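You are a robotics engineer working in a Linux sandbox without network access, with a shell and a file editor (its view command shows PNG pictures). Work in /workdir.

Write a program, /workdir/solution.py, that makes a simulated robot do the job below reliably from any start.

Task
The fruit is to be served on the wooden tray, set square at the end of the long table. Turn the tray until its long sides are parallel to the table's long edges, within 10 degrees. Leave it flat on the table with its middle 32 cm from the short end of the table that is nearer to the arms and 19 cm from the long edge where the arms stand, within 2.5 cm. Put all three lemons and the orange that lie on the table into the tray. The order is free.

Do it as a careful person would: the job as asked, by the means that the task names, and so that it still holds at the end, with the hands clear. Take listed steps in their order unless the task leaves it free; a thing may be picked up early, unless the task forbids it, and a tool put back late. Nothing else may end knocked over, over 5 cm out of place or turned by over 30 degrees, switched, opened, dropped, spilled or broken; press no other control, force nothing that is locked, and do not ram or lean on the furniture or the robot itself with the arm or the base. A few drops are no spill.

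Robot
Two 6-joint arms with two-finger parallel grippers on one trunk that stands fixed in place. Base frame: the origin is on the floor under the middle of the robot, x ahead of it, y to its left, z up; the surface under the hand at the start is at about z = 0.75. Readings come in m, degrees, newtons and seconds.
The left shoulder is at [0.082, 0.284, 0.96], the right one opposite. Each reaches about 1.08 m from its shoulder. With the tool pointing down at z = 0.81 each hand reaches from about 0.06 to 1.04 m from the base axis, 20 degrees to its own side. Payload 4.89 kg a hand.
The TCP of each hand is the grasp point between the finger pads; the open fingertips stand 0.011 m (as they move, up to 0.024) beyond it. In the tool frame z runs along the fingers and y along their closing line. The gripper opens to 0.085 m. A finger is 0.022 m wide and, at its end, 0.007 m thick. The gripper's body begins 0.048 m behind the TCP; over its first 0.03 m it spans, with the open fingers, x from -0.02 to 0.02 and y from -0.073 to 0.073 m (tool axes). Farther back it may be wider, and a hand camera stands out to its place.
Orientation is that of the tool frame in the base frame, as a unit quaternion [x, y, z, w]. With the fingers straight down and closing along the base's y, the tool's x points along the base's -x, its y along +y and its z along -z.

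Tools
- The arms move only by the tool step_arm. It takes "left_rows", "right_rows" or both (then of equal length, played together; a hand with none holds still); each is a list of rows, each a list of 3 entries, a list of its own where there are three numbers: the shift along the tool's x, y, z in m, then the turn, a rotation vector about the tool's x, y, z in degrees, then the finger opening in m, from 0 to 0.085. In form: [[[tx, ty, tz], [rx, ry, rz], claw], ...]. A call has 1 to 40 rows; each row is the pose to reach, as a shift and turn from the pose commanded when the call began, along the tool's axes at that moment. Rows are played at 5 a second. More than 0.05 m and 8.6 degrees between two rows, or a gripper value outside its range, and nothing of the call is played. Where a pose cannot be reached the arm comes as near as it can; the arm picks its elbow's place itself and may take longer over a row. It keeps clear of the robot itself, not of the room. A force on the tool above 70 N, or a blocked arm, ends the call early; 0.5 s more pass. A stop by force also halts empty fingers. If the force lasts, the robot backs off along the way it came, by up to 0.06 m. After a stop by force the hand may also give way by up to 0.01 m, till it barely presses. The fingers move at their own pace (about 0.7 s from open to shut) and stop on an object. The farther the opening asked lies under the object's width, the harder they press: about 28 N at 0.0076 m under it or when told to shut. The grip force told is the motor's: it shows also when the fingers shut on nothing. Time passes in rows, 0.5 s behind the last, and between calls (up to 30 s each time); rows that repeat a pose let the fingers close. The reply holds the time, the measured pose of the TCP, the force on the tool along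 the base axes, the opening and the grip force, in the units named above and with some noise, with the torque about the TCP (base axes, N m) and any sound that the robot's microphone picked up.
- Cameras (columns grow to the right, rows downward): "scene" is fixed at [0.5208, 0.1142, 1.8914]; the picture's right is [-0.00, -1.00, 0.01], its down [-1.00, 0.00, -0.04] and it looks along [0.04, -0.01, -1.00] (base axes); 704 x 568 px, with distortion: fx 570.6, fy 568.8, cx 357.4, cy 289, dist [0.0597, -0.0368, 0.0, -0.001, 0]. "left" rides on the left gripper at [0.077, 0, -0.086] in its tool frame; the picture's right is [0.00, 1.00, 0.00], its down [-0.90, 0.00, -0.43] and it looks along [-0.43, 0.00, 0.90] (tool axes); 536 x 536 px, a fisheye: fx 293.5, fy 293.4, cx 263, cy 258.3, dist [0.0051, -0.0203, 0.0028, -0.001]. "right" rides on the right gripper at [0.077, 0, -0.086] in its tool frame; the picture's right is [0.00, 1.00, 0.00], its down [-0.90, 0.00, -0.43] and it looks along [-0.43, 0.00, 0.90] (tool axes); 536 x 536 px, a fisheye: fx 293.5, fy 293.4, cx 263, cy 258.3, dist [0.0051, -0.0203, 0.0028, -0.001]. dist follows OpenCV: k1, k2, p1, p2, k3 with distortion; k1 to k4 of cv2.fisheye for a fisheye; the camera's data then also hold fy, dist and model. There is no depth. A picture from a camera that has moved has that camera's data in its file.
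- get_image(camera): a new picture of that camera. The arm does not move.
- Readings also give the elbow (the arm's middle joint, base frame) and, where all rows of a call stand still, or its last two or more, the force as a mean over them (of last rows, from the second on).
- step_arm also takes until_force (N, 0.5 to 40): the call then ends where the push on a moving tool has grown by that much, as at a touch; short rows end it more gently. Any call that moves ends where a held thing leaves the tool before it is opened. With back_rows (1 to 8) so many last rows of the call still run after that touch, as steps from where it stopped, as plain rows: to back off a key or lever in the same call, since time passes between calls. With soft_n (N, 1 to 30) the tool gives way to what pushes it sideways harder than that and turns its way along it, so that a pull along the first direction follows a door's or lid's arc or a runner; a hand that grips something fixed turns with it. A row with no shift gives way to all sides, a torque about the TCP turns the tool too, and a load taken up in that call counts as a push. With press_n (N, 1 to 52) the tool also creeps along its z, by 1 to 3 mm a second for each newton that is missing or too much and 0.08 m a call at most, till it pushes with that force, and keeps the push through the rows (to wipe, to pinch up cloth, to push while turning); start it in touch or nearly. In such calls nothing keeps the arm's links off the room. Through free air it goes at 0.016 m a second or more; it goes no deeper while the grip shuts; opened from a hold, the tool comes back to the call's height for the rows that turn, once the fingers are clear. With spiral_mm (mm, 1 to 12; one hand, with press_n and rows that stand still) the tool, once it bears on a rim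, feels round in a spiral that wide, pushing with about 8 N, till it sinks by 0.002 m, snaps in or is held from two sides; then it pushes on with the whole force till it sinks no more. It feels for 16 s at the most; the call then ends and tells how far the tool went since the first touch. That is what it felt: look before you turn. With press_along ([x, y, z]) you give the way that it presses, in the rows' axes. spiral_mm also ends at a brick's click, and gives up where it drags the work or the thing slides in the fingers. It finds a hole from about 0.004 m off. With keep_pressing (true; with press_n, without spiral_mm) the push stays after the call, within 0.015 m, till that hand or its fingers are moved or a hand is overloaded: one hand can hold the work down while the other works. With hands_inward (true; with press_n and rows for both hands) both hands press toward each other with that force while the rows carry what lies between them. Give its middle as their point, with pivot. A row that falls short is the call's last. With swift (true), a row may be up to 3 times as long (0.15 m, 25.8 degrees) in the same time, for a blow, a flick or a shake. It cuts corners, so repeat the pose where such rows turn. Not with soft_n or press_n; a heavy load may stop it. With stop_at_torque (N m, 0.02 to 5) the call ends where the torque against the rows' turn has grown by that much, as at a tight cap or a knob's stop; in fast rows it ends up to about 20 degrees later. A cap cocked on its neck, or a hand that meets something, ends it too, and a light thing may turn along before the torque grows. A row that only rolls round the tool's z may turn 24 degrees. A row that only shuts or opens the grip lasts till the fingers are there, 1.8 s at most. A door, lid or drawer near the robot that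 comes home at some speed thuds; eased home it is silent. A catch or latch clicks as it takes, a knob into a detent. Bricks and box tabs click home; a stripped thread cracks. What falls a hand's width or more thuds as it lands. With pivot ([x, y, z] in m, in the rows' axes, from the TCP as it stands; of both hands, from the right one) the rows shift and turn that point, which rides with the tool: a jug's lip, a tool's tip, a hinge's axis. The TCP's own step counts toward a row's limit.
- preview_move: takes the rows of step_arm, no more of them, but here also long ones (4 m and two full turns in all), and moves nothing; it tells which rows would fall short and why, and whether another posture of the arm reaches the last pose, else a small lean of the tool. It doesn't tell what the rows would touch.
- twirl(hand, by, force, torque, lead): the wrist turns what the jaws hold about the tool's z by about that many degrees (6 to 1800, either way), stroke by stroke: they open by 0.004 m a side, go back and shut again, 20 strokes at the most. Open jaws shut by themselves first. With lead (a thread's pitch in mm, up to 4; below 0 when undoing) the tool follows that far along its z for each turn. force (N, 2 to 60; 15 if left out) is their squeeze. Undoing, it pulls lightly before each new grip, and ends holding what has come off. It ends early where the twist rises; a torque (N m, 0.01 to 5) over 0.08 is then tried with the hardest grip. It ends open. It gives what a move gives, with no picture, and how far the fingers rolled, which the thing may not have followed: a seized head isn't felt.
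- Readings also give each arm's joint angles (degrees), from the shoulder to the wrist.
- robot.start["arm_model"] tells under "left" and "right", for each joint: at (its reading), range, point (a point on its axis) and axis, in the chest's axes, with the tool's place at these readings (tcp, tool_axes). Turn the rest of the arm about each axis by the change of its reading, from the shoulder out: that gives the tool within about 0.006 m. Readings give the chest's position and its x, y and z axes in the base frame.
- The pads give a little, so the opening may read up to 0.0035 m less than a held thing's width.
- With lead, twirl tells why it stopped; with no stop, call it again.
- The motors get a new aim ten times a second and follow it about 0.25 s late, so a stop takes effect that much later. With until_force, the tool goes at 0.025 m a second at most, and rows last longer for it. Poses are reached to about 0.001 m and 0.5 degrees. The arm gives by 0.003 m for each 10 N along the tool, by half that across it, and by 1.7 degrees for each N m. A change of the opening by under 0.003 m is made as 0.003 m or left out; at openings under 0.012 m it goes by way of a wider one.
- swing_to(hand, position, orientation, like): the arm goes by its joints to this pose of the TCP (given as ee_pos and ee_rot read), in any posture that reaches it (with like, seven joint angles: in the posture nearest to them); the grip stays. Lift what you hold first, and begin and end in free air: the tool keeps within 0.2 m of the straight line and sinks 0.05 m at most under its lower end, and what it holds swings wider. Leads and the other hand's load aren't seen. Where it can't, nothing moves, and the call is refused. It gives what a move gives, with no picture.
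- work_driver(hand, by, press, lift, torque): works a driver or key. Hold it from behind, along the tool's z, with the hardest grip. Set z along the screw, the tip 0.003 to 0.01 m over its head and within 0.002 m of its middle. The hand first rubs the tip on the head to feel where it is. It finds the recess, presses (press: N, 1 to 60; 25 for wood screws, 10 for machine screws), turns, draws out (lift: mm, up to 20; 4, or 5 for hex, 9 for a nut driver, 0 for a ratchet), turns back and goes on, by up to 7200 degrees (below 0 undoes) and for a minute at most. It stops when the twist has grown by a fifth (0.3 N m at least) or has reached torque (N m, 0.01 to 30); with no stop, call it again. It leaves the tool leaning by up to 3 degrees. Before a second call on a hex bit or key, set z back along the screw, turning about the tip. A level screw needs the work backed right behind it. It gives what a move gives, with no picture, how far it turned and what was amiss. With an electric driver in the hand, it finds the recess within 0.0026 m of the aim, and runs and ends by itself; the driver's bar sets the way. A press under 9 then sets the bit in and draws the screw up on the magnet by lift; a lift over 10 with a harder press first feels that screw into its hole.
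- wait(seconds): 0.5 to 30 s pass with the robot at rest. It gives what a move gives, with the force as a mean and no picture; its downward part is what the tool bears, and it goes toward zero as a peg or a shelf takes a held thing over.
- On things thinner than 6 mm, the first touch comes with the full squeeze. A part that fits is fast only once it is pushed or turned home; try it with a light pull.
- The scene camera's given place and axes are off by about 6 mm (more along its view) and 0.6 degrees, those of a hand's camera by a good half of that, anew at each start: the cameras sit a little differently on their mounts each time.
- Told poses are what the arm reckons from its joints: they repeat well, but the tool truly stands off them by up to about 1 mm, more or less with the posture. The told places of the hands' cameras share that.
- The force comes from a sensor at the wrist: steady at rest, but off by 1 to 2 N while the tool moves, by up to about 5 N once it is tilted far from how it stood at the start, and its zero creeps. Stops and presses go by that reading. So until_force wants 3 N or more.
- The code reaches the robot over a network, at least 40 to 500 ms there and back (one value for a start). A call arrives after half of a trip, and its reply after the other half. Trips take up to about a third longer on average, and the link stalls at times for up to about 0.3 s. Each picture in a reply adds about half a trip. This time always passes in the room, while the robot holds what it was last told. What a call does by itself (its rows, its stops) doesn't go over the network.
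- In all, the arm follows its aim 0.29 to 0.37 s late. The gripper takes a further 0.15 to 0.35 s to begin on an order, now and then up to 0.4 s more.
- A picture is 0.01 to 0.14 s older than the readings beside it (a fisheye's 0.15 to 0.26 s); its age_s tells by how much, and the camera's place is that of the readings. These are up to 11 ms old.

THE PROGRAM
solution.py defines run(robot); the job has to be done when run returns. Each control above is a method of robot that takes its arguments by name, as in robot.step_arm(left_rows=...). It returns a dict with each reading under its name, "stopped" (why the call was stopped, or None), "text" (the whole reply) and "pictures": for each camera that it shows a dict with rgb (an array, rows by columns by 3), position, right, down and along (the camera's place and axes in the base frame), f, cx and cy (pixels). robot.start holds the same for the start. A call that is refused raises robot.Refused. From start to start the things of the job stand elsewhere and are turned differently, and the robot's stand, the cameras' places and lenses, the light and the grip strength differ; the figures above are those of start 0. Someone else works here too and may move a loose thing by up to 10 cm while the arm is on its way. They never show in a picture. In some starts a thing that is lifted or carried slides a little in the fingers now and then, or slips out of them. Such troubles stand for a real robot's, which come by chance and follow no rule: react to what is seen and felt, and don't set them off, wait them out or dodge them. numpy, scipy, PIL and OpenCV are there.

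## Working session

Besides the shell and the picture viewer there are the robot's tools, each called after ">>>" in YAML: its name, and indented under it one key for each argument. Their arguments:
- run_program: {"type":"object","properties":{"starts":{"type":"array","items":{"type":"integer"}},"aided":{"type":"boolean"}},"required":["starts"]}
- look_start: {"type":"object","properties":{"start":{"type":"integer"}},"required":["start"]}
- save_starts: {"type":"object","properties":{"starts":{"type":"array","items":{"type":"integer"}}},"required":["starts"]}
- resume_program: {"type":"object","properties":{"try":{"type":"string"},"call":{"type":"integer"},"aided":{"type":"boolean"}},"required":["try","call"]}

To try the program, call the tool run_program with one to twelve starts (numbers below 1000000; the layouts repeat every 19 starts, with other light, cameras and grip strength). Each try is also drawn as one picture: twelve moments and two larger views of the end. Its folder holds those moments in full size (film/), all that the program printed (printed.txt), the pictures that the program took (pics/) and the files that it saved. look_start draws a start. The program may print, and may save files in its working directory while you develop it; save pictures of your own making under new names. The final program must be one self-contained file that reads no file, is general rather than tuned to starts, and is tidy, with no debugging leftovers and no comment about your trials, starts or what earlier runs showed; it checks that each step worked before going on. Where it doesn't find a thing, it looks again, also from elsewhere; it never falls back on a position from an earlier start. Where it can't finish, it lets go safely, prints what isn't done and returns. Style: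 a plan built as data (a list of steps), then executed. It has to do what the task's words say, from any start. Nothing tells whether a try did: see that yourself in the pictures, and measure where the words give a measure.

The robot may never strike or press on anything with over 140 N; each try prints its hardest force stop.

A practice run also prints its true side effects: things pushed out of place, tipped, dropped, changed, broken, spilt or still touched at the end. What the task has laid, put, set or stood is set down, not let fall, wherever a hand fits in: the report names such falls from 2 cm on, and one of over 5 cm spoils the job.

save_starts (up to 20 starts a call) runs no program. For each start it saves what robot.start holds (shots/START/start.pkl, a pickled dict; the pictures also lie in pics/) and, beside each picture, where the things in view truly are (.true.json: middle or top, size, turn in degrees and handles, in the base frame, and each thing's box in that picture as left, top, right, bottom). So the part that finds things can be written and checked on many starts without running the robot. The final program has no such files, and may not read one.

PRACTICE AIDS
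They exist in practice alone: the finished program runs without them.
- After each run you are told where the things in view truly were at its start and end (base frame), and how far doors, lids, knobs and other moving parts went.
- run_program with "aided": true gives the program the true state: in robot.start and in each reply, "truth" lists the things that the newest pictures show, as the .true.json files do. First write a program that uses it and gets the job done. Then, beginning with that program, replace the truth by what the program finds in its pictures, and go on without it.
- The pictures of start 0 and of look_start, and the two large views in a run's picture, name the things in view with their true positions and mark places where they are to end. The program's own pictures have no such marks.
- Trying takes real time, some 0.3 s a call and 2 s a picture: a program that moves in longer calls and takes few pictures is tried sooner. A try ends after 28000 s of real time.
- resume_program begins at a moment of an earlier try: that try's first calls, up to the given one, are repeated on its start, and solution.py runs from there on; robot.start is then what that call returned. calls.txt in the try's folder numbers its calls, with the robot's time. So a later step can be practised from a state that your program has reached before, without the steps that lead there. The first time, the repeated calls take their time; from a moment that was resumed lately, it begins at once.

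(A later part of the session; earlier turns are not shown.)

View /workdir/runs/018_start104/film.png

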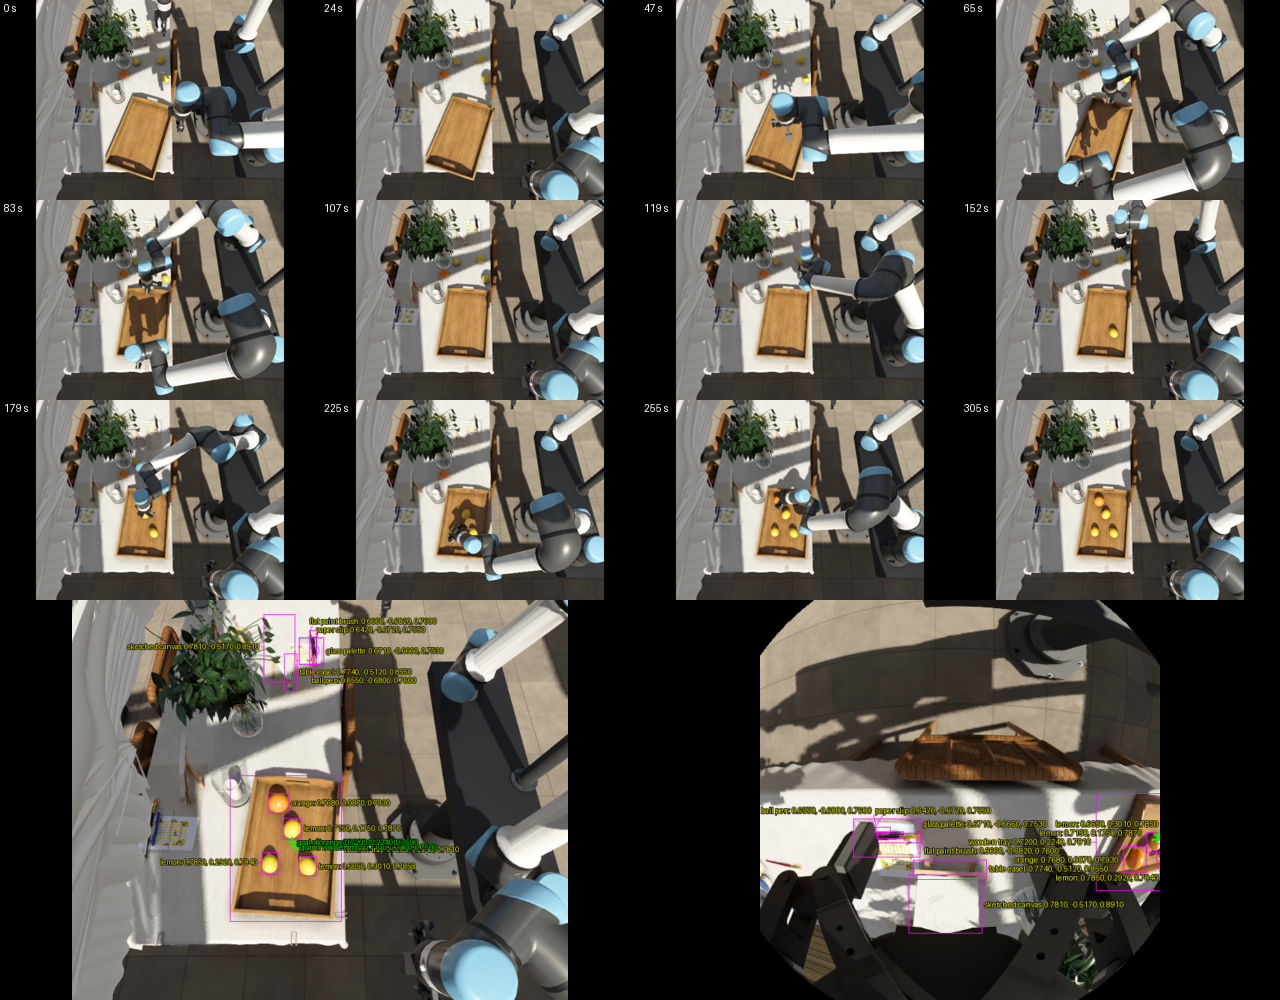

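```bash
cd /workdir; sed -n 330,760p solution.py
```

```text
                step = np.linalg.solve(information, known @ (prior - state) + slopes.T @ (weights * offsets))
            state += step
        on_tray = sets[:len(views)]
        agree = sum((np.abs(s[1]) < 1.5).sum() for s in on_tray)
        spread = np.linalg.inv(information)
        good = agree > max(30, 0.55 * sum(s[2] for s in on_tray)) and spread[0, 0] + spread[1, 1] < 0.007 ** 2
        if good:
            self.state, self.spread = state, spread
        for view in views:
            self.mounted(view)
        return good


# ---------------------------------------------------------------- fruit

Fruit = namedtuple("Fruit", "kind centre radius heading in_tray whole distance")


def over_tray(tray, points, margin=0.0):
    return (np.abs(to_frame(tray, points)[..., :2]) < TRAY_HALF + margin).all(-1)


def on_table(table, points):
    x, y, _ = np.moveaxis(to_frame(table, points), -1, 0)
    return (x > 0) & (x < 0.65) & (y < 0) & (y > -1.2)


def peel_mask(view, tray, table):
    """The fruit in a view. Against the bare cloth, paler peel next to the sure peel counts too."""
    mask = ndimage.binary_opening(view.peel(), np.ones((3, 3)))
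    rows, columns = np.nonzero((view.warm > 0.55) & ~mask & ndimage.maximum_filter(mask, 15))
    if len(rows):
        rays = view.rays(np.column_stack([columns, rows]))
        depths = view.origin[2] - TABLE_Z - np.linspace(0, END_HEIGHT, 4)
        behind = view.origin + depths[:, None, None] * rays / np.maximum(-rays[:, 2:], 1e-3)
        mask[rows, columns] = on_table(table, behind[0]) & ~over_tray(tray, behind, 0.005).any(0)
    return mask


def round_patches(mask):
    """The pixels of each roundish patch of a mask; patches that touch are told apart."""
    labels, _ = ndimage.label(ndimage.binary_fill_holes(mask))
    for number, box in enumerate(ndimage.find_objects(labels), 1):
        patch = np.pad(labels[box] == number, 1)
        depth = ndimage.distance_transform_edt(patch)[patch]
        pixels = np.argwhere(patch)[:, ::-1] + [box[1].start - 1, box[0].start - 1]
        cores, left = [], depth.copy()
        while left.max() > max(4, 0.62 * depth.max()):
            core = left.argmax()
            cores.append(np.linalg.norm(pixels - pixels[core], axis=1) / depth[core])
            left[cores[-1] < 1.3] = 0
        for k, distance in enumerate(cores):
            yield pixels[(np.argmin(cores, 0) == k) & (distance < 2)]


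def measure_fruit(view, pixels, tray):
    """A fruit resting on the table or in the tray that would look like these pixels, or None."""
    kind = "orange" if np.percentile(view.red[pixels[:, 1], pixels[:, 0]], 70) > 0.3 else "lemon"
    rays = view.rays(pixels)
    sight = unit(rays.mean(0))
    if sight[2] > -0.25:
        return None
    level = unit(np.cross(UP, sight + [1e-6, 0, 0]))
    basis = np.array([level, np.cross(sight, level)])
    flat = (rays @ basis.T / (rays @ sight)[:, None]).astype(np.float32)
    hull = cv2.convexHull(flat * 1000)
    shape = cv2.moments(hull)
    if shape["m00"] <= 0:
        return None
    sight = unit(sight + np.array([shape["m10"], shape["m01"]]) / shape["m00"] / 1000 @ basis)
    sizes, ways = np.linalg.eigh(np.array([[shape["mu20"], shape["mu11"]], [shape["mu11"], shape["mu02"]]]))
    short, long = np.sin(np.arctan(2 * np.sqrt(sizes / shape["m00"]) / 1000 + 0.7 / view.focal[0]))
    half = short if kind == "lemon" else (short + long) / 2
    for floor in (TRAY_FLOOR, 0):
        distance = (view.origin[2] - TABLE_Z - floor) / (half - sight[2])
        centre = view.origin + distance * sight
        if over_tray(tray, centre):
            break
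    radius, (least, most) = distance * half, FRUIT_RADIUS[kind]
    if not 0.7 * least < radius < 1.1 * most or long > 2.0 * short:
        return None
    turns = np.radians(np.arange(0, 360, 5))
    circle = np.column_stack([np.cos(turns), np.sin(turns)])
    axes = circle @ basis[:, :2].T
    misfit = ((FRUIT_STRETCH[kind] ** 2 - 1) * axes[:, :, None] * axes[:, None]
              - ((long / short) ** 2 - 1) * np.outer(ways[:, 1], ways[:, 1]))
    heading = turns[(misfit ** 2).sum((1, 2)).argmin()]
    rim = centre + 1.15 * distance * long * circle @ basis
    whole = (least < radius < most and long < (1.45 if kind == "lemon" else 1.12) * short
             and len(pixels) > 0.92 * cv2.contourArea(cv2.convexHull(pixels.astype(np.int32)))
             and view.project(rim)[1].all() and view.open_to(rim).all())
    radius = float(np.clip(radius, least, most))
    return Fruit(kind, centre, radius, heading, floor > 0, bool(whole), distance / -sight[2])


def find_fruit(views, tray, table):
    """Every fruit on the table or in the tray, each from the view that shows it best.
    One that is partly hidden counts only while some of its kind are missing."""
    seen = [measure_fruit(view, pixels, tray)
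            for view in views for pixels in round_patches(peel_mask(view, tray, table))]
    found = []
    for fruit in sorted(filter(None, seen), key=lambda fruit: (not fruit.whole, fruit.in_tray, fruit.distance)):
        new = all(np.linalg.norm(fruit.centre - other.centre) > (0.04 if fruit.whole else 0.05) for other in found)
        missing = sum(other.kind == fruit.kind for other in found) < WANTED[fruit.kind]
        if new and (fruit.whole or missing) and (fruit.in_tray or on_table(table, fruit.centre)):
            found.append(fruit)
    return found


# ---------------------------------------------------------------- the robot's shape

# A pose of a hand is (x, y, z, heading, tilt): the fingers point down, are swung
# forward by the tilt and then round the vertical by the heading.

def pose_at(position, heading=0.0, tilt=0.0):
    return np.array([*position, heading, tilt])


def tool_axes(poses):
    return Rotation.from_euler("ZY", poses[..., 3:] * [1, -1]).as_matrix() @ np.diag([-1.0, 1.0, -1.0])


def backed_off(poses, distance):
    """The poses drawn back along the fingers."""
    return np.concatenate([poses[..., :3] - distance * tool_axes(poses)[..., 2], poses[..., 3:]], -1)


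def raised(poses, height):
    return poses + [0, 0, height, 0, 0]


def read_pose(reading, hand):
    _, across, ahead = Rotation.from_quat(reading[hand + "_ee_rot"]).as_matrix().T
    heading = np.arctan2(-across[0], across[1])
    return pose_at(reading[hand + "_ee_pos"], heading, np.arctan2(ahead @ np.cross(across, UP), -ahead[2]))


def fingertip(gap):
    """How far the fingertips stand beyond the TCP at this opening."""
    return 0.0243 - 0.057 * (1 - np.cos(np.arcsin(gap / 0.114 - 0.094)))


def hand_balls(gap):
    """Balls (x, y, z, radius) in the tool frame that cover the fingers, the body and the camera."""
    tip, inner = fingertip(gap), gap / 2
    finger = np.array([[0.006, inner + 0.004, tip - 0.005, 0.006], [-0.006, inner + 0.004, tip - 0.005, 0.006],
                       [0, inner + 0.008, tip - 0.022, 0.012], [0, inner + 0.014, tip - 0.041, 0.017],
                       [0, 0.03 + 0.52 * inner, -0.056, 0.022], [0, 0.03 + 0.25 * inner, -0.08, 0.027]])
    body = [[0, 0, -0.1, 0.042], [0, 0, -0.13, 0.044], [0, 0, -0.165, 0.044], [0, 0, -0.2, 0.046],
            [0, 0, -0.242, 0.056], [0, 0, -0.27, 0.046], [0.082, 0, -0.098, 0.024], [0.06, 0, -0.125, 0.024]]
    return np.vstack([finger, finger * [1, -1, 1, 1], body])


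FINGER_BALLS = 12


class Arm:
    """Where an arm's links are for given poses of its tool, with the elbow up."""

    def __init__(self, start, hand):
        model = start["arm_model"][hand]
        points, hinge = np.array(model["point"]), np.array(model["axis"][1])
        self.shoulder = np.array(start["chest position"]) + np.append(points[0, :2], points[1, 2])
        self.upper, self.fore = (np.linalg.norm(np.cross(points[b] - points[a], hinge)) for a, b in ((1, 3), (3, 4)))
        self.aside = (points[5] - points[0]) @ hinge
        to_tcp, tool_z = np.array(model["tcp"]) - points[5], np.array(model["axis"][6])
        self.hand_length = abs(to_tcp @ tool_z)
        self.wrist_length = np.linalg.norm(np.cross(to_tcp, tool_z))

    def balls(self, poses, hand):
        """For a row of poses and the hand's balls: all centres, their radii, and which poses are in easy reach."""
        position, axes = poses[:, :3], tool_axes(poses)
        wrist = position - self.hand_length * axes[:, :, 2]
        out = wrist - self.shoulder
        swing = np.arctan2(out[:, 1], out[:, 0]) - np.arcsin(np.clip(self.aside / np.hypot(*out[:, :2].T), -1, 1))
        hinge = np.column_stack([-np.sin(swing), np.cos(swing), 0 * swing])
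        link = unit(np.cross(axes[:, :, 2], hinge))
        knuckle = wrist - self.wrist_length * link
        fore_end = knuckle - self.aside * hinge
        span = np.linalg.norm(fore_end - self.shoulder, axis=1, keepdims=True)
        way = (fore_end - self.shoulder) / span
        ahead = np.minimum((span ** 2 + self.upper ** 2 - self.fore ** 2) / (2 * span), self.upper)
        elbow = self.shoulder + ahead * way + np.sqrt(self.upper ** 2 - ahead ** 2) * np.cross(way, hinge)
        links = [(wrist + knuckle) / 2, knuckle, knuckle - 0.025 * link, (knuckle + fore_end) / 2,
                 fore_end, fore_end - 0.15 * self.aside * hinge]
        links += [fore_end + share * (elbow - fore_end) for share in np.arange(1, 7) / 6]
        centres = np.concatenate([position[:, None] + np.einsum("nij,kj->nki", axes, hand[:, :3]),
                                  np.stack(links, 1)], 1)
        radii = np.concatenate([hand[:, 3], [0.048, 0.056, 0.046, 0.048, 0.056, 0.046], np.full(6, 0.05)])
        easy = ((span[:, 0] < self.upper + self.fore - 0.012) & (span[:, 0] > 0.22)
                & ((link * axes[:, :, 0]).sum(1) < np.cos(np.radians(25))))
        return centres, radii, easy

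    def reaches(self, poses):
        return self.balls(poses, hand_balls(OPEN))[2]

    def within_reach(self, pose):
        """The pose, drawn toward the shoulder as far as needed."""
        poses = pose + np.outer(np.arange(0, 0.3, 0.01), np.append(unit(self.shoulder[:2] - pose[:2]), [0, 0, 0]))
        return poses[self.reaches(poses).argmax()]

    def body(self, pose, gap):
        centres, radii, _ = self.balls(pose[None], hand_balls(gap))
        return np.column_stack([centres[0], radii])


# ---------------------------------------------------------------- what stands in the way

Post = namedtuple("Post", "x y radius height")


def find_vase(views, table):
    """The vase, or None. Its glass hardly shows, but the dark stems meet on its axis in every view."""
    points = to_base(table, grid(np.arange(0, 0.55, 0.004), np.arange(-1.2, 0, 0.004), np.arange(0.04, 0.14, 0.01)))
    agreed, count = np.ones(points.shape[:3]), np.zeros(points.shape[:3])
    for view in views:
        shade = np.clip(40 * view.light + 180, 0, 255).astype(np.uint8)
        dark = (shade + 14.0 < cv2.medianBlur(shade, 41)) & (view.red < 0.02)
        stems, seen = view.sample(ndimage.uniform_filter(dark.astype(np.float32), 5), points)
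        agreed, count = np.where(seen, np.minimum(agreed, stems), agreed), count + seen
    score = ndimage.gaussian_filter((agreed * (count >= 3)).mean(2), 2)
    x, y, _ = points[np.unravel_index(score.argmax(), score.shape)][0]
    return Post(x, y, VASE_RADIUS, VASE_HEIGHT) if score.max() > 0.02 else None


def find_glass(views, table):
    """The glass whose bright rim shows best in these views, or None."""
    cell = 0.003
    ridges = [np.clip((view.light - cv2.GaussianBlur(view.light, (0, 0), 1.5)) / 0.02, -1, 1) for view in views]
    span = np.hypot(*np.meshgrid(*[np.arange(-26, 27) * cell] * 2))
    best, glass = 0.1, None
    for height in np.arange(0.08, 0.2, 0.004):
        plane = to_base(table, grid(np.arange(0, 0.55, cell), np.arange(-1, 0, cell), [height])[:, :, 0])
        values, seen = np.moveaxis([view.sample(ridge, plane) for view, ridge in zip(views, ridges)], 1, 0)
        pooled = (values * seen).sum(0) / np.maximum(seen.sum(0), 2)
        for radius in np.arange(0.03, 0.058, cell):
            on, off = (np.exp(-((np.abs(span - radius) - aside) / 0.002) ** 2) for aside in (0, 0.007))
            score = np.sqrt(radius) * cv2.filter2D(pooled, -1, on / on.sum() - off / off.sum(),
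                                                   borderType=cv2.BORDER_CONSTANT)
            if score.max() > best:
                x, y, _ = plane[np.unravel_index(score.argmax(), score.shape)]
                best, glass = score.max(), Post(x, y, radius + 0.001, height)
    return glass


def carve(views, masks, points, solid):
    """Of the points marked solid, those that several views see, and all of them within their masks."""
    solid, count = solid.copy(), np.zeros(solid.shape)
    for view, mask in zip(views, masks):
        hit, seen = view.sample(ndimage.maximum_filter(mask, 3), points[solid])
        count[solid] += seen
        solid[solid] = ~seen | (hit > 0.5)
    return solid & (count >= 3)


def largest_piece(solid):
    labels, _ = ndimage.label(solid, np.ones((3, 3, 3)))
    return solid & (labels == np.bincount(labels[solid], minlength=1).argmax())


def find_chair(views, table, tray):
    """Two opposite corners, in the table's frame, of a block round the chair back at the near edge, or None."""
    local = grid(np.arange(-0.12, -0.005, 0.005), np.arange(-1.2, 0, 0.005), np.arange(0.005, 0.11, 0.005))
    points = to_base(table, local)
    chair = local[largest_piece(carve(views, [view.wood() for view in views], points, ~over_tray(tray, points, 0.03)))]
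    return (chair.min(0) - 0.01, chair.max(0) + [0, 0.01, 0.01]) if len(chair) > 100 else None


class Leaves:
    """The distance to a bunch in a vase: what is green or dark in all views, and all that is above it."""

    CELL = 0.01

    def __init__(self, views, vase):
        across = np.arange(-0.36, 0.361, self.CELL)
        points = grid(vase.x + across, vase.y + across, TABLE_Z + np.arange(0, 0.7, self.CELL))
        self.corner = points[0, 0, 0]
        aside, height = np.hypot(points[..., 0] - vase.x, points[..., 1] - vase.y), points[..., 2] - TABLE_Z
        around = (aside < 0.26) & (height > 0.12) & (height < 0.34)
        solid = carve(views, [view.leaves() for view in views], points, around)
        bunch = np.maximum.accumulate(largest_piece(solid | (aside < np.minimum(height - 0.1, 0.11))), axis=2)
        self.field = ndimage.distance_transform_edt(~bunch) * self.CELL

    def distance(self, points):
        where = np.moveaxis((points - self.corner) / self.CELL, -1, 0)
        return ndimage.map_coordinates(self.field, where, order=1, mode="nearest")


def beyond(*excess):
    """The signed distance to a block, from how far a point is beyond each of its faces."""
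    return np.sqrt(sum(np.maximum(e, 0) ** 2 for e in excess)) + np.minimum(np.max(excess, axis=0), 0)


def fruit_balls(fruit):
    reach = (FRUIT_STRETCH[fruit.kind] - 1) * fruit.radius * np.array([np.cos(fruit.heading), np.sin(fruit.heading), 0])
    return np.array([[*(fruit.centre + side * reach), fruit.radius] for side in (-1, 1)])


class Room:
    """All that a hand has to keep clear of. Beyond the fruit, the table is taken to be full of tall things."""

    def __init__(self, table, tray, fruit, posts, leaves, chair):
        self.table, self.tray, self.fruit = table, tray, fruit
        self.posts, self.leaves, self.chair = posts, leaves, chair
        places = [to_frame(table, one.centre)[:2] * [1, -1] + [0.08, 0.12] for one in fruit if one.whole]
        self.bare_width, self.bare_length = np.max(places + [[0.45, 0.7]], axis=0)

    def vague_distance(self, points):
        """How far points are from leaves and from where unseen things may stand."""
        x, y, z = np.moveaxis(to_frame(self.table, points), -1, 0)
        clutter = beyond(np.minimum(self.bare_width - x, self.bare_length + y), BARE_MARGIN - x, z - CLUTTER_HEIGHT)
        return np.minimum(clutter, self.leaves.distance(points)) if self.leaves else clutter

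    def gap_beside_tray(self, frame):
        """The gap that the tray would leave in this frame to the nearest glass or vase."""
        return min([1.0] + [beyond(*np.abs(to_frame(frame, [post.x, post.y, 0])[:2]) - TRAY_HALF) - post.radius
                            for post in self.posts])

    def distances(self, points, balls):
        """How far points are from what they may pass over, and from what stands up."""
        local = to_frame(self.table, points)
        z = local[..., 2]
        u, v = np.moveaxis(np.abs(to_frame(self.tray, points)[..., :2]) - TRAY_HALF, -1, 0)
        end_height = np.interp(u, [END_FLAT - TRAY_HALF[0], 0], [END_HEIGHT, SIDE_HEIGHT])
        upright = [beyond(u, -u - TRAY_WALL, v, z - SIDE_HEIGHT), beyond(v, -v - TRAY_WALL, u, z - end_height)]
        upright += [beyond(np.linalg.norm(points[..., :2] - post[:2], axis=-1) - post.radius, z - post.height)
                    for post in self.posts]
        upright += [np.linalg.norm(points - ball[:3], axis=-1) - ball[3] for ball in balls]
        if self.chair:
            upright.append(beyond(*np.moveaxis(np.maximum(self.chair[0] - local, local - self.chair[1]), -1, 0)))
        return np.minimum(z, beyond(u, v, z - TRAY_FLOOR)), np.min(upright, axis=0)


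# ---------------------------------------------------------------- choosing poses and ways

BLOCKED = 500.0
STAND_OFF, CARRY_HEIGHT = 0.1, 0.015


class Planner:
    """Poses and ways for one hand, with the room and the other arm as they are now."""

    def __init__(self, room, arm, other_arm, but=None):
        self.room, self.arm, self.other_arm = room, arm, other_arm[FINGER_BALLS::2]
        self.others = [fruit for fruit in room.fruit if fruit is not but]

    def crowding(self, poses, gap, load=None):
        """For each pose: 0 in the clear, about 1 for a part that nearly touches, over BLOCKED if it can't be."""
        hand = hand_balls(gap)
        if load is not None:
            hand = np.vstack([fruit_balls(load._replace(centre=np.zeros(3), heading=0.0)), hand])
        centres, radii, easy = self.arm.balls(poses, hand)
        floor, upright = self.room.distances(centres, [ball for one in self.others for ball in fruit_balls(one)])
        floor[:, :FINGER_BALLS + 2 * (load is not None)] += 0.025
        clear = np.minimum(floor, upright) - radii
        margins = np.where(np.arange(len(radii)) < FINGER_BALLS + 2 * (load is not None), 0.014, 0.026)
        for *centre, radius in self.other_arm:
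            clear = np.minimum(clear, np.linalg.norm(centres - centre, axis=-1) - radii - radius - 0.03)
        cost = np.maximum(1 - clear / margins, 0) ** 2 + BLOCKED * np.maximum(-clear / 0.002, 0)
        cost += 1.5 * np.maximum(1 - (self.room.vague_distance(centres) - radii) / 0.045, 0) ** 2
        return cost.sum(1) + 10 * BLOCKED * ~easy

    def grasp(self, fruit):
        """The best pose and opening to take a fruit, and its cost. A lemon is taken across its length."""
        options = []
        tilts = np.radians([0, 10, 20, 25, 30, 35, 40])
        for heading, play in itertools.product(np.radians(np.arange(-90, 91, 5)), (0.026, 0.014)):
            askew = half_turns_off(heading - fruit.heading) * (fruit.kind == "lemon")
            width = 2 * fruit.radius * np.hypot(np.cos(askew), FRUIT_STRETCH[fruit.kind] * np.sin(askew))
            gap = min(OPEN, width + play)
            tips = fingertip(2 * fruit.radius - 0.005) * np.cos(tilts) + 0.011 * np.sin(tilts)
            poses = np.array([pose_at([*fruit.centre[:2], max(fruit.centre[2], TABLE_Z + tip + 0.004)], heading, tilt)
                              for tip, tilt in zip(tips, tilts)])
            stations = np.concatenate([backed_off(poses, back) for back in (0, 0.02, 0.05, STAND_OFF)])
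            costs = [1, 0.5, 0.5, 0.5] @ self.crowding(stations, gap).reshape(4, -1)
            costs += 2.5 * np.sin(askew) ** 2 + 2 * tilts ** 2 + 0.2 * heading ** 2 + 40 * (0.026 + width - gap)
            options.append((costs.min(), poses[costs.argmin()], gap))
        return min(options, key=lambda option: option[0])

    def spot(self, fruit, grasp, gap, side):
        """The best pose to set a fruit down in the tray, toward this hand's side of it, and its cost."""
        local = grid(np.arange(-0.06, 0.061, 0.03), np.arange(-0.135, 0.136, 0.03), [0.0]).reshape(-1, 3)
        places = to_base(self.room.tray, local) + UP * (grasp[2] - TABLE_Z + TRAY_FLOOR)
        costs = 3 * np.abs(local[:, 1] - 0.06 * side)
        for other in self.others:
            costs += 4 * np.maximum(1 - np.linalg.norm(places - other.centre, axis=1) / 0.13, 0)
        tilts = grasp[4] + np.radians([-20, -10, 0, 10, 20])
        turns = list(itertools.product(np.radians(np.arange(-60, 61, 20)), tilts))
        poses = np.array([pose_at(place, *turn) for turn in turns for place in places])
        costs = (np.tile(costs, len(turns)) + 8 * (poses[:, 4] - grasp[4]) ** 2 + 0.2 * (poses[:, 3] - grasp[3]) ** 2
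                 + self.crowding(poses, gap, fruit) + self.crowding(backed_off(poses, STAND_OFF), gap)
                 + self.crowding(raised(poses, 0.06), gap))
        return costs.min(), poses[costs.argmin()]

    def way(self, start, goal, gap, load=None):
        """Poses from start to goal that swerve aside and upward where needed, or None.
        A load is kept low and away from the table's edge."""
        lever = np.array([1, 1, 1, 0.2, 0.2])
        line = np.linspace(start, goal, 2 + int(np.linalg.norm((goal - start) * lever) / 0.015))
        if load is None and self.crowding(line, gap).max() < 0.05:
            return line
        aside = np.append(unit(np.cross(UP, goal[:3] - start[:3] + [0, 1e-3, 0])), [0, 0])
        swerves, lifts = np.arange(-12, 13) * 0.018, np.r_[np.arange(0, 0.07, 0.008), np.arange(0.08, 0.25, 0.02)]
        nodes = line[:, None, None] + swerves[:, None, None] * aside + lifts[:, None] * np.eye(5)[2]
        index, nodes = np.arange(nodes.size // 5).reshape(nodes.shape[:3]), nodes.reshape(-1, 5)
        crowding = self.crowding(nodes, gap, load)
        toll = 1 + 25 * crowding
        if load is not None:
            inward, _, height = to_frame(self.room.table, nodes[:, :3]).T
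            toll += ((height - load.radius) / 0.02) ** 2 + 6 * np.maximum(1 - inward / 0.15, 0) ** 2
        pairs = []
        for shift in itertools.product((0, 1), (-1, 0, 1), (-1, 0, 1)):
            here, there = (tuple(slice(max(0, -k * sign), size - max(0, k * sign))
                                 for k, size in zip(shift, index.shape)) for sign in (1, -1))
            pairs.append([index[here].ravel(), index[there].ravel()])
        a, b = np.concatenate(pairs, 1)
        weights = np.linalg.norm((nodes[a] - nodes[b]) * lever, axis=1) * (toll[a] + toll[b])
        first, chain = index[0, len(swerves) // 2, 0], [index[-1, len(swerves) // 2, 0]]
        _, before = dijkstra(sparse.csr_matrix((weights, (a, b))), indices=first, return_predecessors=True)
        while chain[-1] != first:
            chain.append(before[chain[-1]])
        if crowding[chain].max() > BLOCKED + crowding[first]:
            return None
        return np.vstack([start, ndimage.gaussian_filter1d(nodes[chain[::-1]], 0.8, axis=0, mode="nearest"), goal])


# ---------------------------------------------------------------- moving

GRIP, GRIP_STIFFNESS = 10.0, 3000.0  # N, and N for each metre that the fingers are told to close further
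```

```bash
cd /workdir; sed -n 760,1180p solution.py
```

```text
class Surprise(Exception):
    """A step did not go as planned."""


class Body:
    """The robot, its latest readings and its plain moves."""

    def __init__(self, robot):
        self.robot, self.now = robot, robot.start
        self.arms = {hand: Arm(robot.start, hand) for hand in HANDS}
        self.opening = dict.fromkeys(HANDS, OPEN)

    def pose(self, hand):
        return read_pose(self.now, hand)

    def gap(self, hand):
        return float(np.clip(self.now[hand + "_finger_gap"], 0, OPEN))

    def grip(self, hand):
        return self.now[hand + "_grasp_force"]

    def shape(self, hand):
        return self.arms[hand].body(self.pose(hand), self.gap(hand))

    def view(self, camera, picture=None):
        picture = picture or self.robot.get_image(camera=camera)["pictures"][camera]
        return View(camera, picture, np.vstack([self.shape(hand) for hand in HANDS]))

    def _play(self, poses, **options):
        rows = {}
        for hand, run in poses.items():
            turn = Rotation.from_quat(self.now[hand + "_ee_rot"]).inv()
            shifts = turn.apply(run[:, :3] - self.now[hand + "_ee_pos"])
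            turns = (turn * Rotation.from_matrix(tool_axes(run))).as_rotvec(degrees=True)
            rows[hand + "_rows"] = [[a.tolist(), b.tolist(), self.opening[hand]] for a, b in zip(shifts, turns)]
        try:
            self.now = self.robot.step_arm(**rows, **options)
        except self.robot.Refused as refusal:
            raise Surprise(f"a move was refused: {refusal}") from refusal
        return self.now["stopped"]

    def follow(self, ways, pace, **options):
        """Move hands together along ways of equally many poses, by pace a row. Returns why it stopped, or None."""
        ways = {hand: np.vstack([self.pose(hand), way]) for hand, way in ways.items()}
        legs = [np.diff(way, axis=0) for way in ways.values()]
        rows = np.max([np.maximum(np.linalg.norm(leg[:, :3], axis=1) / pace,
                                  np.linalg.norm(leg[:, 3:], axis=1) / np.radians(6)) for leg in legs], axis=0)
        marks = np.r_[0, np.cumsum(rows + 1e-6)]
        times = np.linspace(0, marks[-1], int(marks[-1]) + 2)[1:]
        for part in np.array_split(times, len(times) // 38 + 1):
            part = np.r_[part, part[-1], part[-1]]
            poses = {hand: np.column_stack([np.interp(part, marks, line) for line in way.T])
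                     for hand, way in ways.items()}
            stopped = self._play(poses, **options)
            if stopped:
                return stopped
        return None

    def go(self, ways, pace, **options):
        """The same for a move that has to arrive."""
        stopped = self.follow(ways, pace, **options)
        if stopped:
            raise Surprise(f"a move was stopped: {stopped}")
        for hand, way in ways.items():
            if np.linalg.norm(self.pose(hand)[:3] - way[-1][:3]) > 0.008:
                raise Surprise(f"the {hand} hand fell short")

    def set_fingers(self, hands, opening):
        self.opening.update(dict.fromkeys(hands, float(opening)))
        rows = {hand + "_rows": [[[0, 0, 0], [0, 0, 0], self.opening[hand]]] * 3 for hand in hands}
        self.now = self.robot.step_arm(**rows)

    def squeeze(self, hand, least):
        """Close the fingers in small steps till they hold firmly. Shutting them outright would crush a fruit."""
        while self.grip(hand) < GRIP and self.opening[hand] > least:
            self.set_fingers([hand], self.opening[hand] - max(0.0032, (1.5 * GRIP - self.grip(hand)) / GRIP_STIFFNESS))

    def rest(self, seconds):
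        self.now = self.robot.wait(seconds=seconds)


# ---------------------------------------------------------------- the job's steps

PARKED = {"left": pose_at([0.42, 0.55, 1.08]), "right": pose_at([0.42, -0.5, 1.08])}
SIDE = {"left": 1, "right": -1}
OTHER = {"left": "right", "right": "left"}
FREE_PACE, CARRY_PACE, TRAY_PACE, APPROACH_PACE, TOUCH_PACE = 0.04, 0.016, 0.008, 0.005, 0.002
TRAY_LIFT, TRAY_STAND_OFF = 0.01, 0.08

# Places to look from: the hand, then x, y and z from the tray's middle or the table's corner, heading and tilt.
OVER_TRAY = [("left", -0.06, 0, 0.28, -80, 0), ("left", 0, 0, 0.3, 0, 0), ("left", 0.15, 0.09, 0.28, -40, 0),
             ("left", 0.08, 0.12, 0.3, 10, 10), ("left", -0.04, 0.05, 0.33, 30, 0)]
OVER_TABLE = [("right", 0.13, -0.62, 0.25, 0, 10), ("right", 0.09, -0.87, 0.25, 20, 30),
              ("right", 0.12, -0.6, 0.25, -30, 35), ("left", 0.22, -0.38, 0.25, -70, 35)]

Load = namedtuple("Load", "hand fruit gap way")


class Job:
    """What is known of the table, and the steps that a plan is made of."""

    def __init__(self, robot):
        self.body, self.gauge = Body(robot), Gauge()
        self.room, self.load = None, None
        self.tray_moves, self.missed = 0, []

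    def planner(self, hand, but=None):
        return Planner(self.room, self.body.arms[hand], self.body.shape(OTHER[hand]), but)

    def travel(self, hand, goal):
        """Take an empty hand to a pose. Before the room is known, all ways are high above the table."""
        start = self.body.pose(hand)
        if np.abs(goal - start).max() > 0.01:
            way = self.planner(hand).way(start, goal, self.body.gap(hand)) if self.room else [goal]
            if way is None:
                raise Surprise(f"there is no free way for the {hand} hand")
            self.body.go({hand: way}, FREE_PACE)

    def look_from(self, frame, place):
        hand, x, y, z, heading, tilt = place
        pose = pose_at(to_base((frame[0], frame[1], 0), [x, y, z]), *np.radians([heading, tilt]))
        self.travel(hand, self.body.arms[hand].within_reach(pose))
        return self.look(hand)

    def look(self, camera):
        return self.gauge.mounted(self.body.view(camera))

    def park(self):
        for hand in HANDS:
            self.travel(hand, PARKED[hand])

    def find_tray(self, views):
        """Fit the tray to these views, wherever it is now. Returns whether it was found."""
        guess = search_tray(views)
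        return guess is not None and self.gauge.fit(views, guess)

    def survey(self):
        """Find the tray, the table's corner and what stands on the table."""
        self.park()
        views = [self.look("scene")]
        tray = search_tray(views)
        for y in (0.3, 0.0):
            if tray is None:
                views.append(self.look_from((0, 0), ("left", 0.55, y, 0.35, 0, 0)))
                tray = search_tray(views)
        if tray is None:
            raise Surprise("the tray is not to be seen")
        for count, place in enumerate(OVER_TRAY, 1):
            views.append(self.look_from(tray, place))
            self.gauge = Gauge()
            table = search_table(views, self.gauge.tray) if count > 2 and self.find_tray(views) else None
            if table is not None:
                break
        else:
            raise Surprise("the table's corner is not to be seen")
        around = []
        for place in OVER_TABLE:
            self.travel(OTHER[place[0]], PARKED[OTHER[place[0]]])
            around.append(self.look_from(table, place))
        self.gauge = Gauge()
        self.gauge.set_table(table)
        if not self.find_tray(views + around):
            raise Surprise("the views of the tray do not agree")
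        table, tray = self.gauge.table, self.gauge.tray
        vase, glass = find_vase(around, table), find_glass([views[0]] + around[2:], table)
        self.room = Room(table, tray, find_fruit(views + around, tray, table), [post for post in (vase, glass) if post],
                         vase and Leaves([views[0]] + around, vase), find_chair(views + around, table, tray))

    def look_over(self):
        """Find the tray and all fruit anew, from more places if some are missing."""
        if self.room is None:
            self.survey()
        self.travel("right", PARKED["right"])
        views = [self.look_from(self.room.tray, place) for place in OVER_TRAY[:2]]
        self.travel("left", PARKED["left"])
        views.append(self.look("scene"))
        if not self.find_tray(views):
            raise Surprise("the tray is not to be seen")
        for place in OVER_TABLE + [None]:
            fruit = find_fruit(views, self.gauge.tray, self.gauge.table)
            self.room.table, self.room.tray, self.room.fruit = self.gauge.table, self.gauge.tray, fruit
            if place is None or all(sum(one.kind == kind and one.whole for one in fruit) >= count
                                    for kind, count in WANTED.items()):
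                break
            self.travel(OTHER[place[0]], PARKED[OTHER[place[0]]])
            views.append(self.look_from(self.room.table, place))

    def tray_goal(self):
        """The tray's frame when it is set: square, or as near to that as leaves a gap to what stands beside it."""
        table = self.room.table
        inward, along = np.array([FROM_EDGE, FROM_END]) - HEM_ALLOWANCE
        x, y, _ = to_base(table, [inward, -along, 0])
        frames = [np.array([x, y, table[2] + turn]) for turn in np.radians(np.arange(-4, 4.1, 0.5))]
        merits = [min(self.room.gap_beside_tray(frame), 0.015) - 0.01 * abs(frame[2] - table[2]) for frame in frames]
        return frames[np.argmax(merits)]

    def tray_way(self):
        """Frames from the tray to its goal, the two shifts and the turn timed so that it touches nothing."""
        start, goal = self.room.tray, self.tray_goal()
        ways = [start + np.linspace(0, 1, 16)[:, None] ** powers * (goal - start)
                for powers in itertools.product((1, 0.4, 2.5), repeat=3)]
        return max(ways, key=lambda way: sum(min(self.room.gap_beside_tray(frame), 0.012) for frame in way))

    def tray_is_set(self):
        off = self.room.tray - self.tray_goal()
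        return np.hypot(*off[:2]) < 0.002 + 0.0015 * min(self.tray_moves, 4) and abs(off[2]) < np.radians(3)

    def in_trays_way(self, fruit):
        """Whether the tray, or the fingers on its ends, would sweep over this fruit."""
        x, y = np.abs([to_frame(frame, fruit.centre)[:2] for frame in self.tray_way()]).T
        clear = np.minimum(beyond(x - TRAY_HALF[0], y - TRAY_HALF[1]), beyond(x - 0.012, y - TRAY_HALF[1] - 0.028))
        return clear.min() < FRUIT_STRETCH[fruit.kind] * fruit.radius + 0.006

    def tray_shift(self, views):
        """Note where these views show the tray. Returns how far that is from where it was, or None if they don't."""
        before = self.room.tray
        if not (self.find_tray(views) or self.gauge.fit(views, before)):
            return None
        self.room.tray = self.gauge.tray
        return np.linalg.norm((self.room.tray - before) * [1, 1, TRAY_HALF[1]])

    def tray_grips(self):
        """For each hand its pose on an end of the tray, tilted no more than its reach calls for."""
        grips = {}
        for hand, side in SIDE.items():
            end = [0, side * (TRAY_HALF[1] - TRAY_WALL / 2), 0.05]
            for tilt in np.radians([0, 10, 20, 30]):
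                poses = np.array([pose_at(to_base(frame, end), frame[2], tilt) for frame in self.tray_way()])
                needed = np.vstack([raised(poses, TRAY_LIFT), backed_off(poses, TRAY_STAND_OFF)])
                if self.body.arms[hand].reaches(needed).all():
                    break
            grips[hand] = poses[0]
        return grips

    def grip_tray(self):
        """Pinch both ends of the tray, after a last look from just above them."""
        self.body.set_fingers(HANDS, 0.044)
        for hand, grip in self.tray_grips().items():
            self.travel(hand, backed_off(grip, TRAY_STAND_OFF))
        shift = self.tray_shift([self.look(camera) for camera in CAMERAS])
        if shift is None or shift > 0.015:
            raise Surprise("the tray is not where it was")
        ways = {hand: [backed_off(grip, 0.05), grip] for hand, grip in self.tray_grips().items()}
        self.body.go(ways, APPROACH_PACE, until_force=5)
        self.body.set_fingers(HANDS, 0)
        self.check_tray_held()

    def check_tray_held(self):
        if not all(0.005 < self.body.gap(hand) < 0.025 for hand in HANDS):
            raise Surprise("the fingers do not hold the tray's ends")

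    def move_tray(self):
        """Lift the held tray just clear of the cloth, turn and carry it to its place, and set it down."""
        tray, frames, ways = self.room.tray, self.tray_way(), {}
        for hand in HANDS:
            pose = self.body.pose(hand)
            end, heading = to_frame(tray, pose[:3]), pose[3] - tray[2]
            ways[hand] = np.array([pose_at(to_base(frame, end), frame[2] + heading, pose[4]) for frame in frames])
        self.tray_moves += 1
        self.body.go({hand: raised(way, TRAY_LIFT) for hand, way in ways.items()}, TRAY_PACE)
        self.check_tray_held()
        self.body.follow({hand: way[-1:] for hand, way in ways.items()}, TOUCH_PACE, until_force=5)
        for hand in HANDS:
            self.lower(hand, TRAY_LIFT)
        self.room.tray = frames[-1]
        self.check_tray_held()

    def release_tray(self):
        self.body.set_fingers(HANDS, 0.03)
        self.body.go({hand: [backed_off(self.body.pose(hand), TRAY_STAND_OFF)] for hand in HANDS}, CARRY_PACE)
        self.body.set_fingers(HANDS, OPEN)

    def choose_grasp(self, fruit, hands):
        """The hand, its pose and opening to take a fruit, and its pose to set the fruit down."""
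        options = []
        for hand in hands:
            parked = self.body.arms[OTHER[hand]].body(PARKED[OTHER[hand]], OPEN)
            planner = Planner(self.room, self.body.arms[hand], parked, fruit)
            cost, grasp, gap = planner.grasp(fruit)
            more, spot = planner.spot(fruit, grasp, gap, SIDE[hand])
            options.append((cost + more, hand, grasp, gap, spot))
        cost, *best = min(options, key=lambda option: option[0])
        if cost > BLOCKED:
            raise Surprise(f"there is no room to take the {fruit.kind}")
        return best

    def look_closely(self, hand, fruit):
        """The fruit as the hand's camera sees it from nearby. It and the tray have to be where they were."""
        view = self.look(hand)
        if (self.tray_shift([self.look("scene"), view]) or 0) > 0.015:
            raise Surprise("the tray has been moved")
        closer = None
        for one in find_fruit([view], self.room.tray, self.room.table):
            if one.kind == fruit.kind and np.linalg.norm(one.centre - fruit.centre) < 0.025:
                closer = one if one.whole or one.radius > 0.9 * fruit.radius else fruit
            elif one.whole and all(np.linalg.norm(one.centre - other.centre) > 0.025 for other in self.room.fruit):
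                self.room.fruit.append(one)
        if closer is None:
            raise Surprise(f"the {fruit.kind} is not where it was")
        self.room.fruit = [closer if one is fruit else one for one in self.room.fruit]
        return closer

    def pick(self, fruit):
        """Take a fruit from the table."""
        self.missed.append(fruit.centre)
        hand, grasp, gap, spot = self.choose_grasp(fruit, HANDS)
        self.travel(OTHER[hand], PARKED[OTHER[hand]])
        self.travel(hand, backed_off(grasp, STAND_OFF))
        fruit = self.look_closely(hand, fruit)
        hand, grasp, gap, spot = self.choose_grasp(fruit, [hand])
        hanging = fruit._replace(radius=max(fruit.radius, grasp[2] - TABLE_Z))
        way = self.planner(hand, fruit).way(*raised(np.array([grasp, spot]), CARRY_HEIGHT), 2 * fruit.radius, hanging)
        if way is None:
            raise Surprise(f"there is no free way to carry the {fruit.kind}")
        self.body.opening[hand] = gap
        self.travel(hand, backed_off(grasp, STAND_OFF))
        self.body.go({hand: [backed_off(grasp, 0.07), grasp]}, APPROACH_PACE, until_force=5)
        self.body.set_fingers([hand], min(gap, 2 * fruit.radius * FRUIT_STRETCH[fruit.kind]))
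        self.load = Load(hand, fruit, gap, way)
        self.check_fruit_held()

    def check_fruit_held(self):
        hand, fruit, _, _ = self.load
        self.body.squeeze(hand, 1.2 * fruit.radius)
        if self.body.grip(hand) < GRIP:
            raise Surprise(f"the {fruit.kind} is not in the fingers")

    def carry(self):
        """Bring the held fruit low over the table to its spot in the tray."""
        self.body.go({self.load.hand: self.load.way}, CARRY_PACE)
        self.check_fruit_held()

    def lower(self, hand, depth):
        return self.body.follow({hand: [raised(self.body.pose(hand), -depth)]}, TOUCH_PACE, until_force=3.5)

    def set_down(self):
        """Lower the held fruit till it bears on the tray, then let go."""
        hand, fruit, gap, _ = self.load
        touched = self.lower(hand, CARRY_HEIGHT + 0.015)
        self.check_fruit_held()
        if not touched:
            raise Surprise(f"the {fruit.kind} found nothing to rest on")
        pose = self.body.pose(hand)
        self.body.set_fingers([hand], min(OPEN, max(gap, self.body.gap(hand) + 0.015)))
        self.load = None
        self.missed.pop()
        served = fruit._replace(centre=pose[:3], heading=pose[3], in_tray=True)
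        self.room.fruit = [served if one is fruit else one for one in self.room.fruit]
        self.body.go({hand: [backed_off(pose, STAND_OFF)]}, CARRY_PACE)
        self.body.set_fingers([hand], OPEN)

    def let_go(self):
        """Set down whatever is still held where it is, and draw the hands back."""
        self.body.rest(1.0)
        for hand in HANDS:
            if self.body.grip(hand) > 2 and self.body.gap(hand) > 0.004:
                self.lower(hand, self.body.pose(hand)[2] - TABLE_Z - 0.02)
                self.body.set_fingers([hand], min(OPEN, self.body.gap(hand) + 0.018))
        self.load = None
        for hand in HANDS:
            pose = self.body.pose(hand)
            if pose[2] < TABLE_Z + 0.12:
                self.body.follow({hand: [backed_off(pose, TABLE_Z + 0.13 - pose[2])]}, CARRY_PACE)
        self.body.set_fingers(HANDS, OPEN)

    def left_undone(self):
        if self.room is None:
            return ["nothing was moved, since the tray and the table were not found"]
        undone = [] if self.tray_is_set() else ["the tray is not set at its place"]
        for kind, count in WANTED.items():
            served = sum(fruit.kind == kind and fruit.in_tray for fruit in self.room.fruit)
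            if served < count:
                undone.append(f"{count - served} of {count} {kind}s not in the tray")
        return undone


# ---------------------------------------------------------------- the plan

Step = namedtuple("Step", "action arguments", defaults=[()])
ROUNDS = 12


def make_plan(job):
    """The steps that are left: fruit in the tray's way, then the tray, then the fruit from near to far."""
    room = job.room
    corner = to_base(room.tray, [-TRAY_HALF[0], -TRAY_HALF[1], 0])
    lying = sorted((fruit for fruit in room.fruit if not fruit.in_tray),
                   key=lambda fruit: np.linalg.norm(fruit.centre - corner)
                   + sum(np.linalg.norm(fruit.centre - place) < 0.02 for place in job.missed))
    tray_steps = []
    if not job.tray_is_set():
        lying = [fruit for fruit in lying if job.in_trays_way(fruit)]
        tray_steps = [Step(job.grip_tray), Step(job.move_tray), Step(job.release_tray)]
    fruit_steps = [step for fruit in lying for step in (Step(job.pick, [fruit]), Step(job.carry), Step(job.set_down))]
    return fruit_steps + tray_steps


def run(robot):
    job = Job(robot)
    for rounds_left in reversed(range(ROUNDS)):
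        try:
            job.let_go()
            job.look_over()
            plan = make_plan(job) if rounds_left else []
            for step in plan:
                step.action(*step.arguments)
            if not plan:
                break
        except Surprise as surprise:
            print(f"Looking again, as {surprise}.")
    try:
        job.let_go()
        job.park()
    except Surprise as surprise:
        print(f"The hands are not parked, as {surprise}.")
    undone = job.left_undone()
    print("Not done: " + "; ".join(undone) + "." if undone else "The tray is set and the fruit is served.")
```

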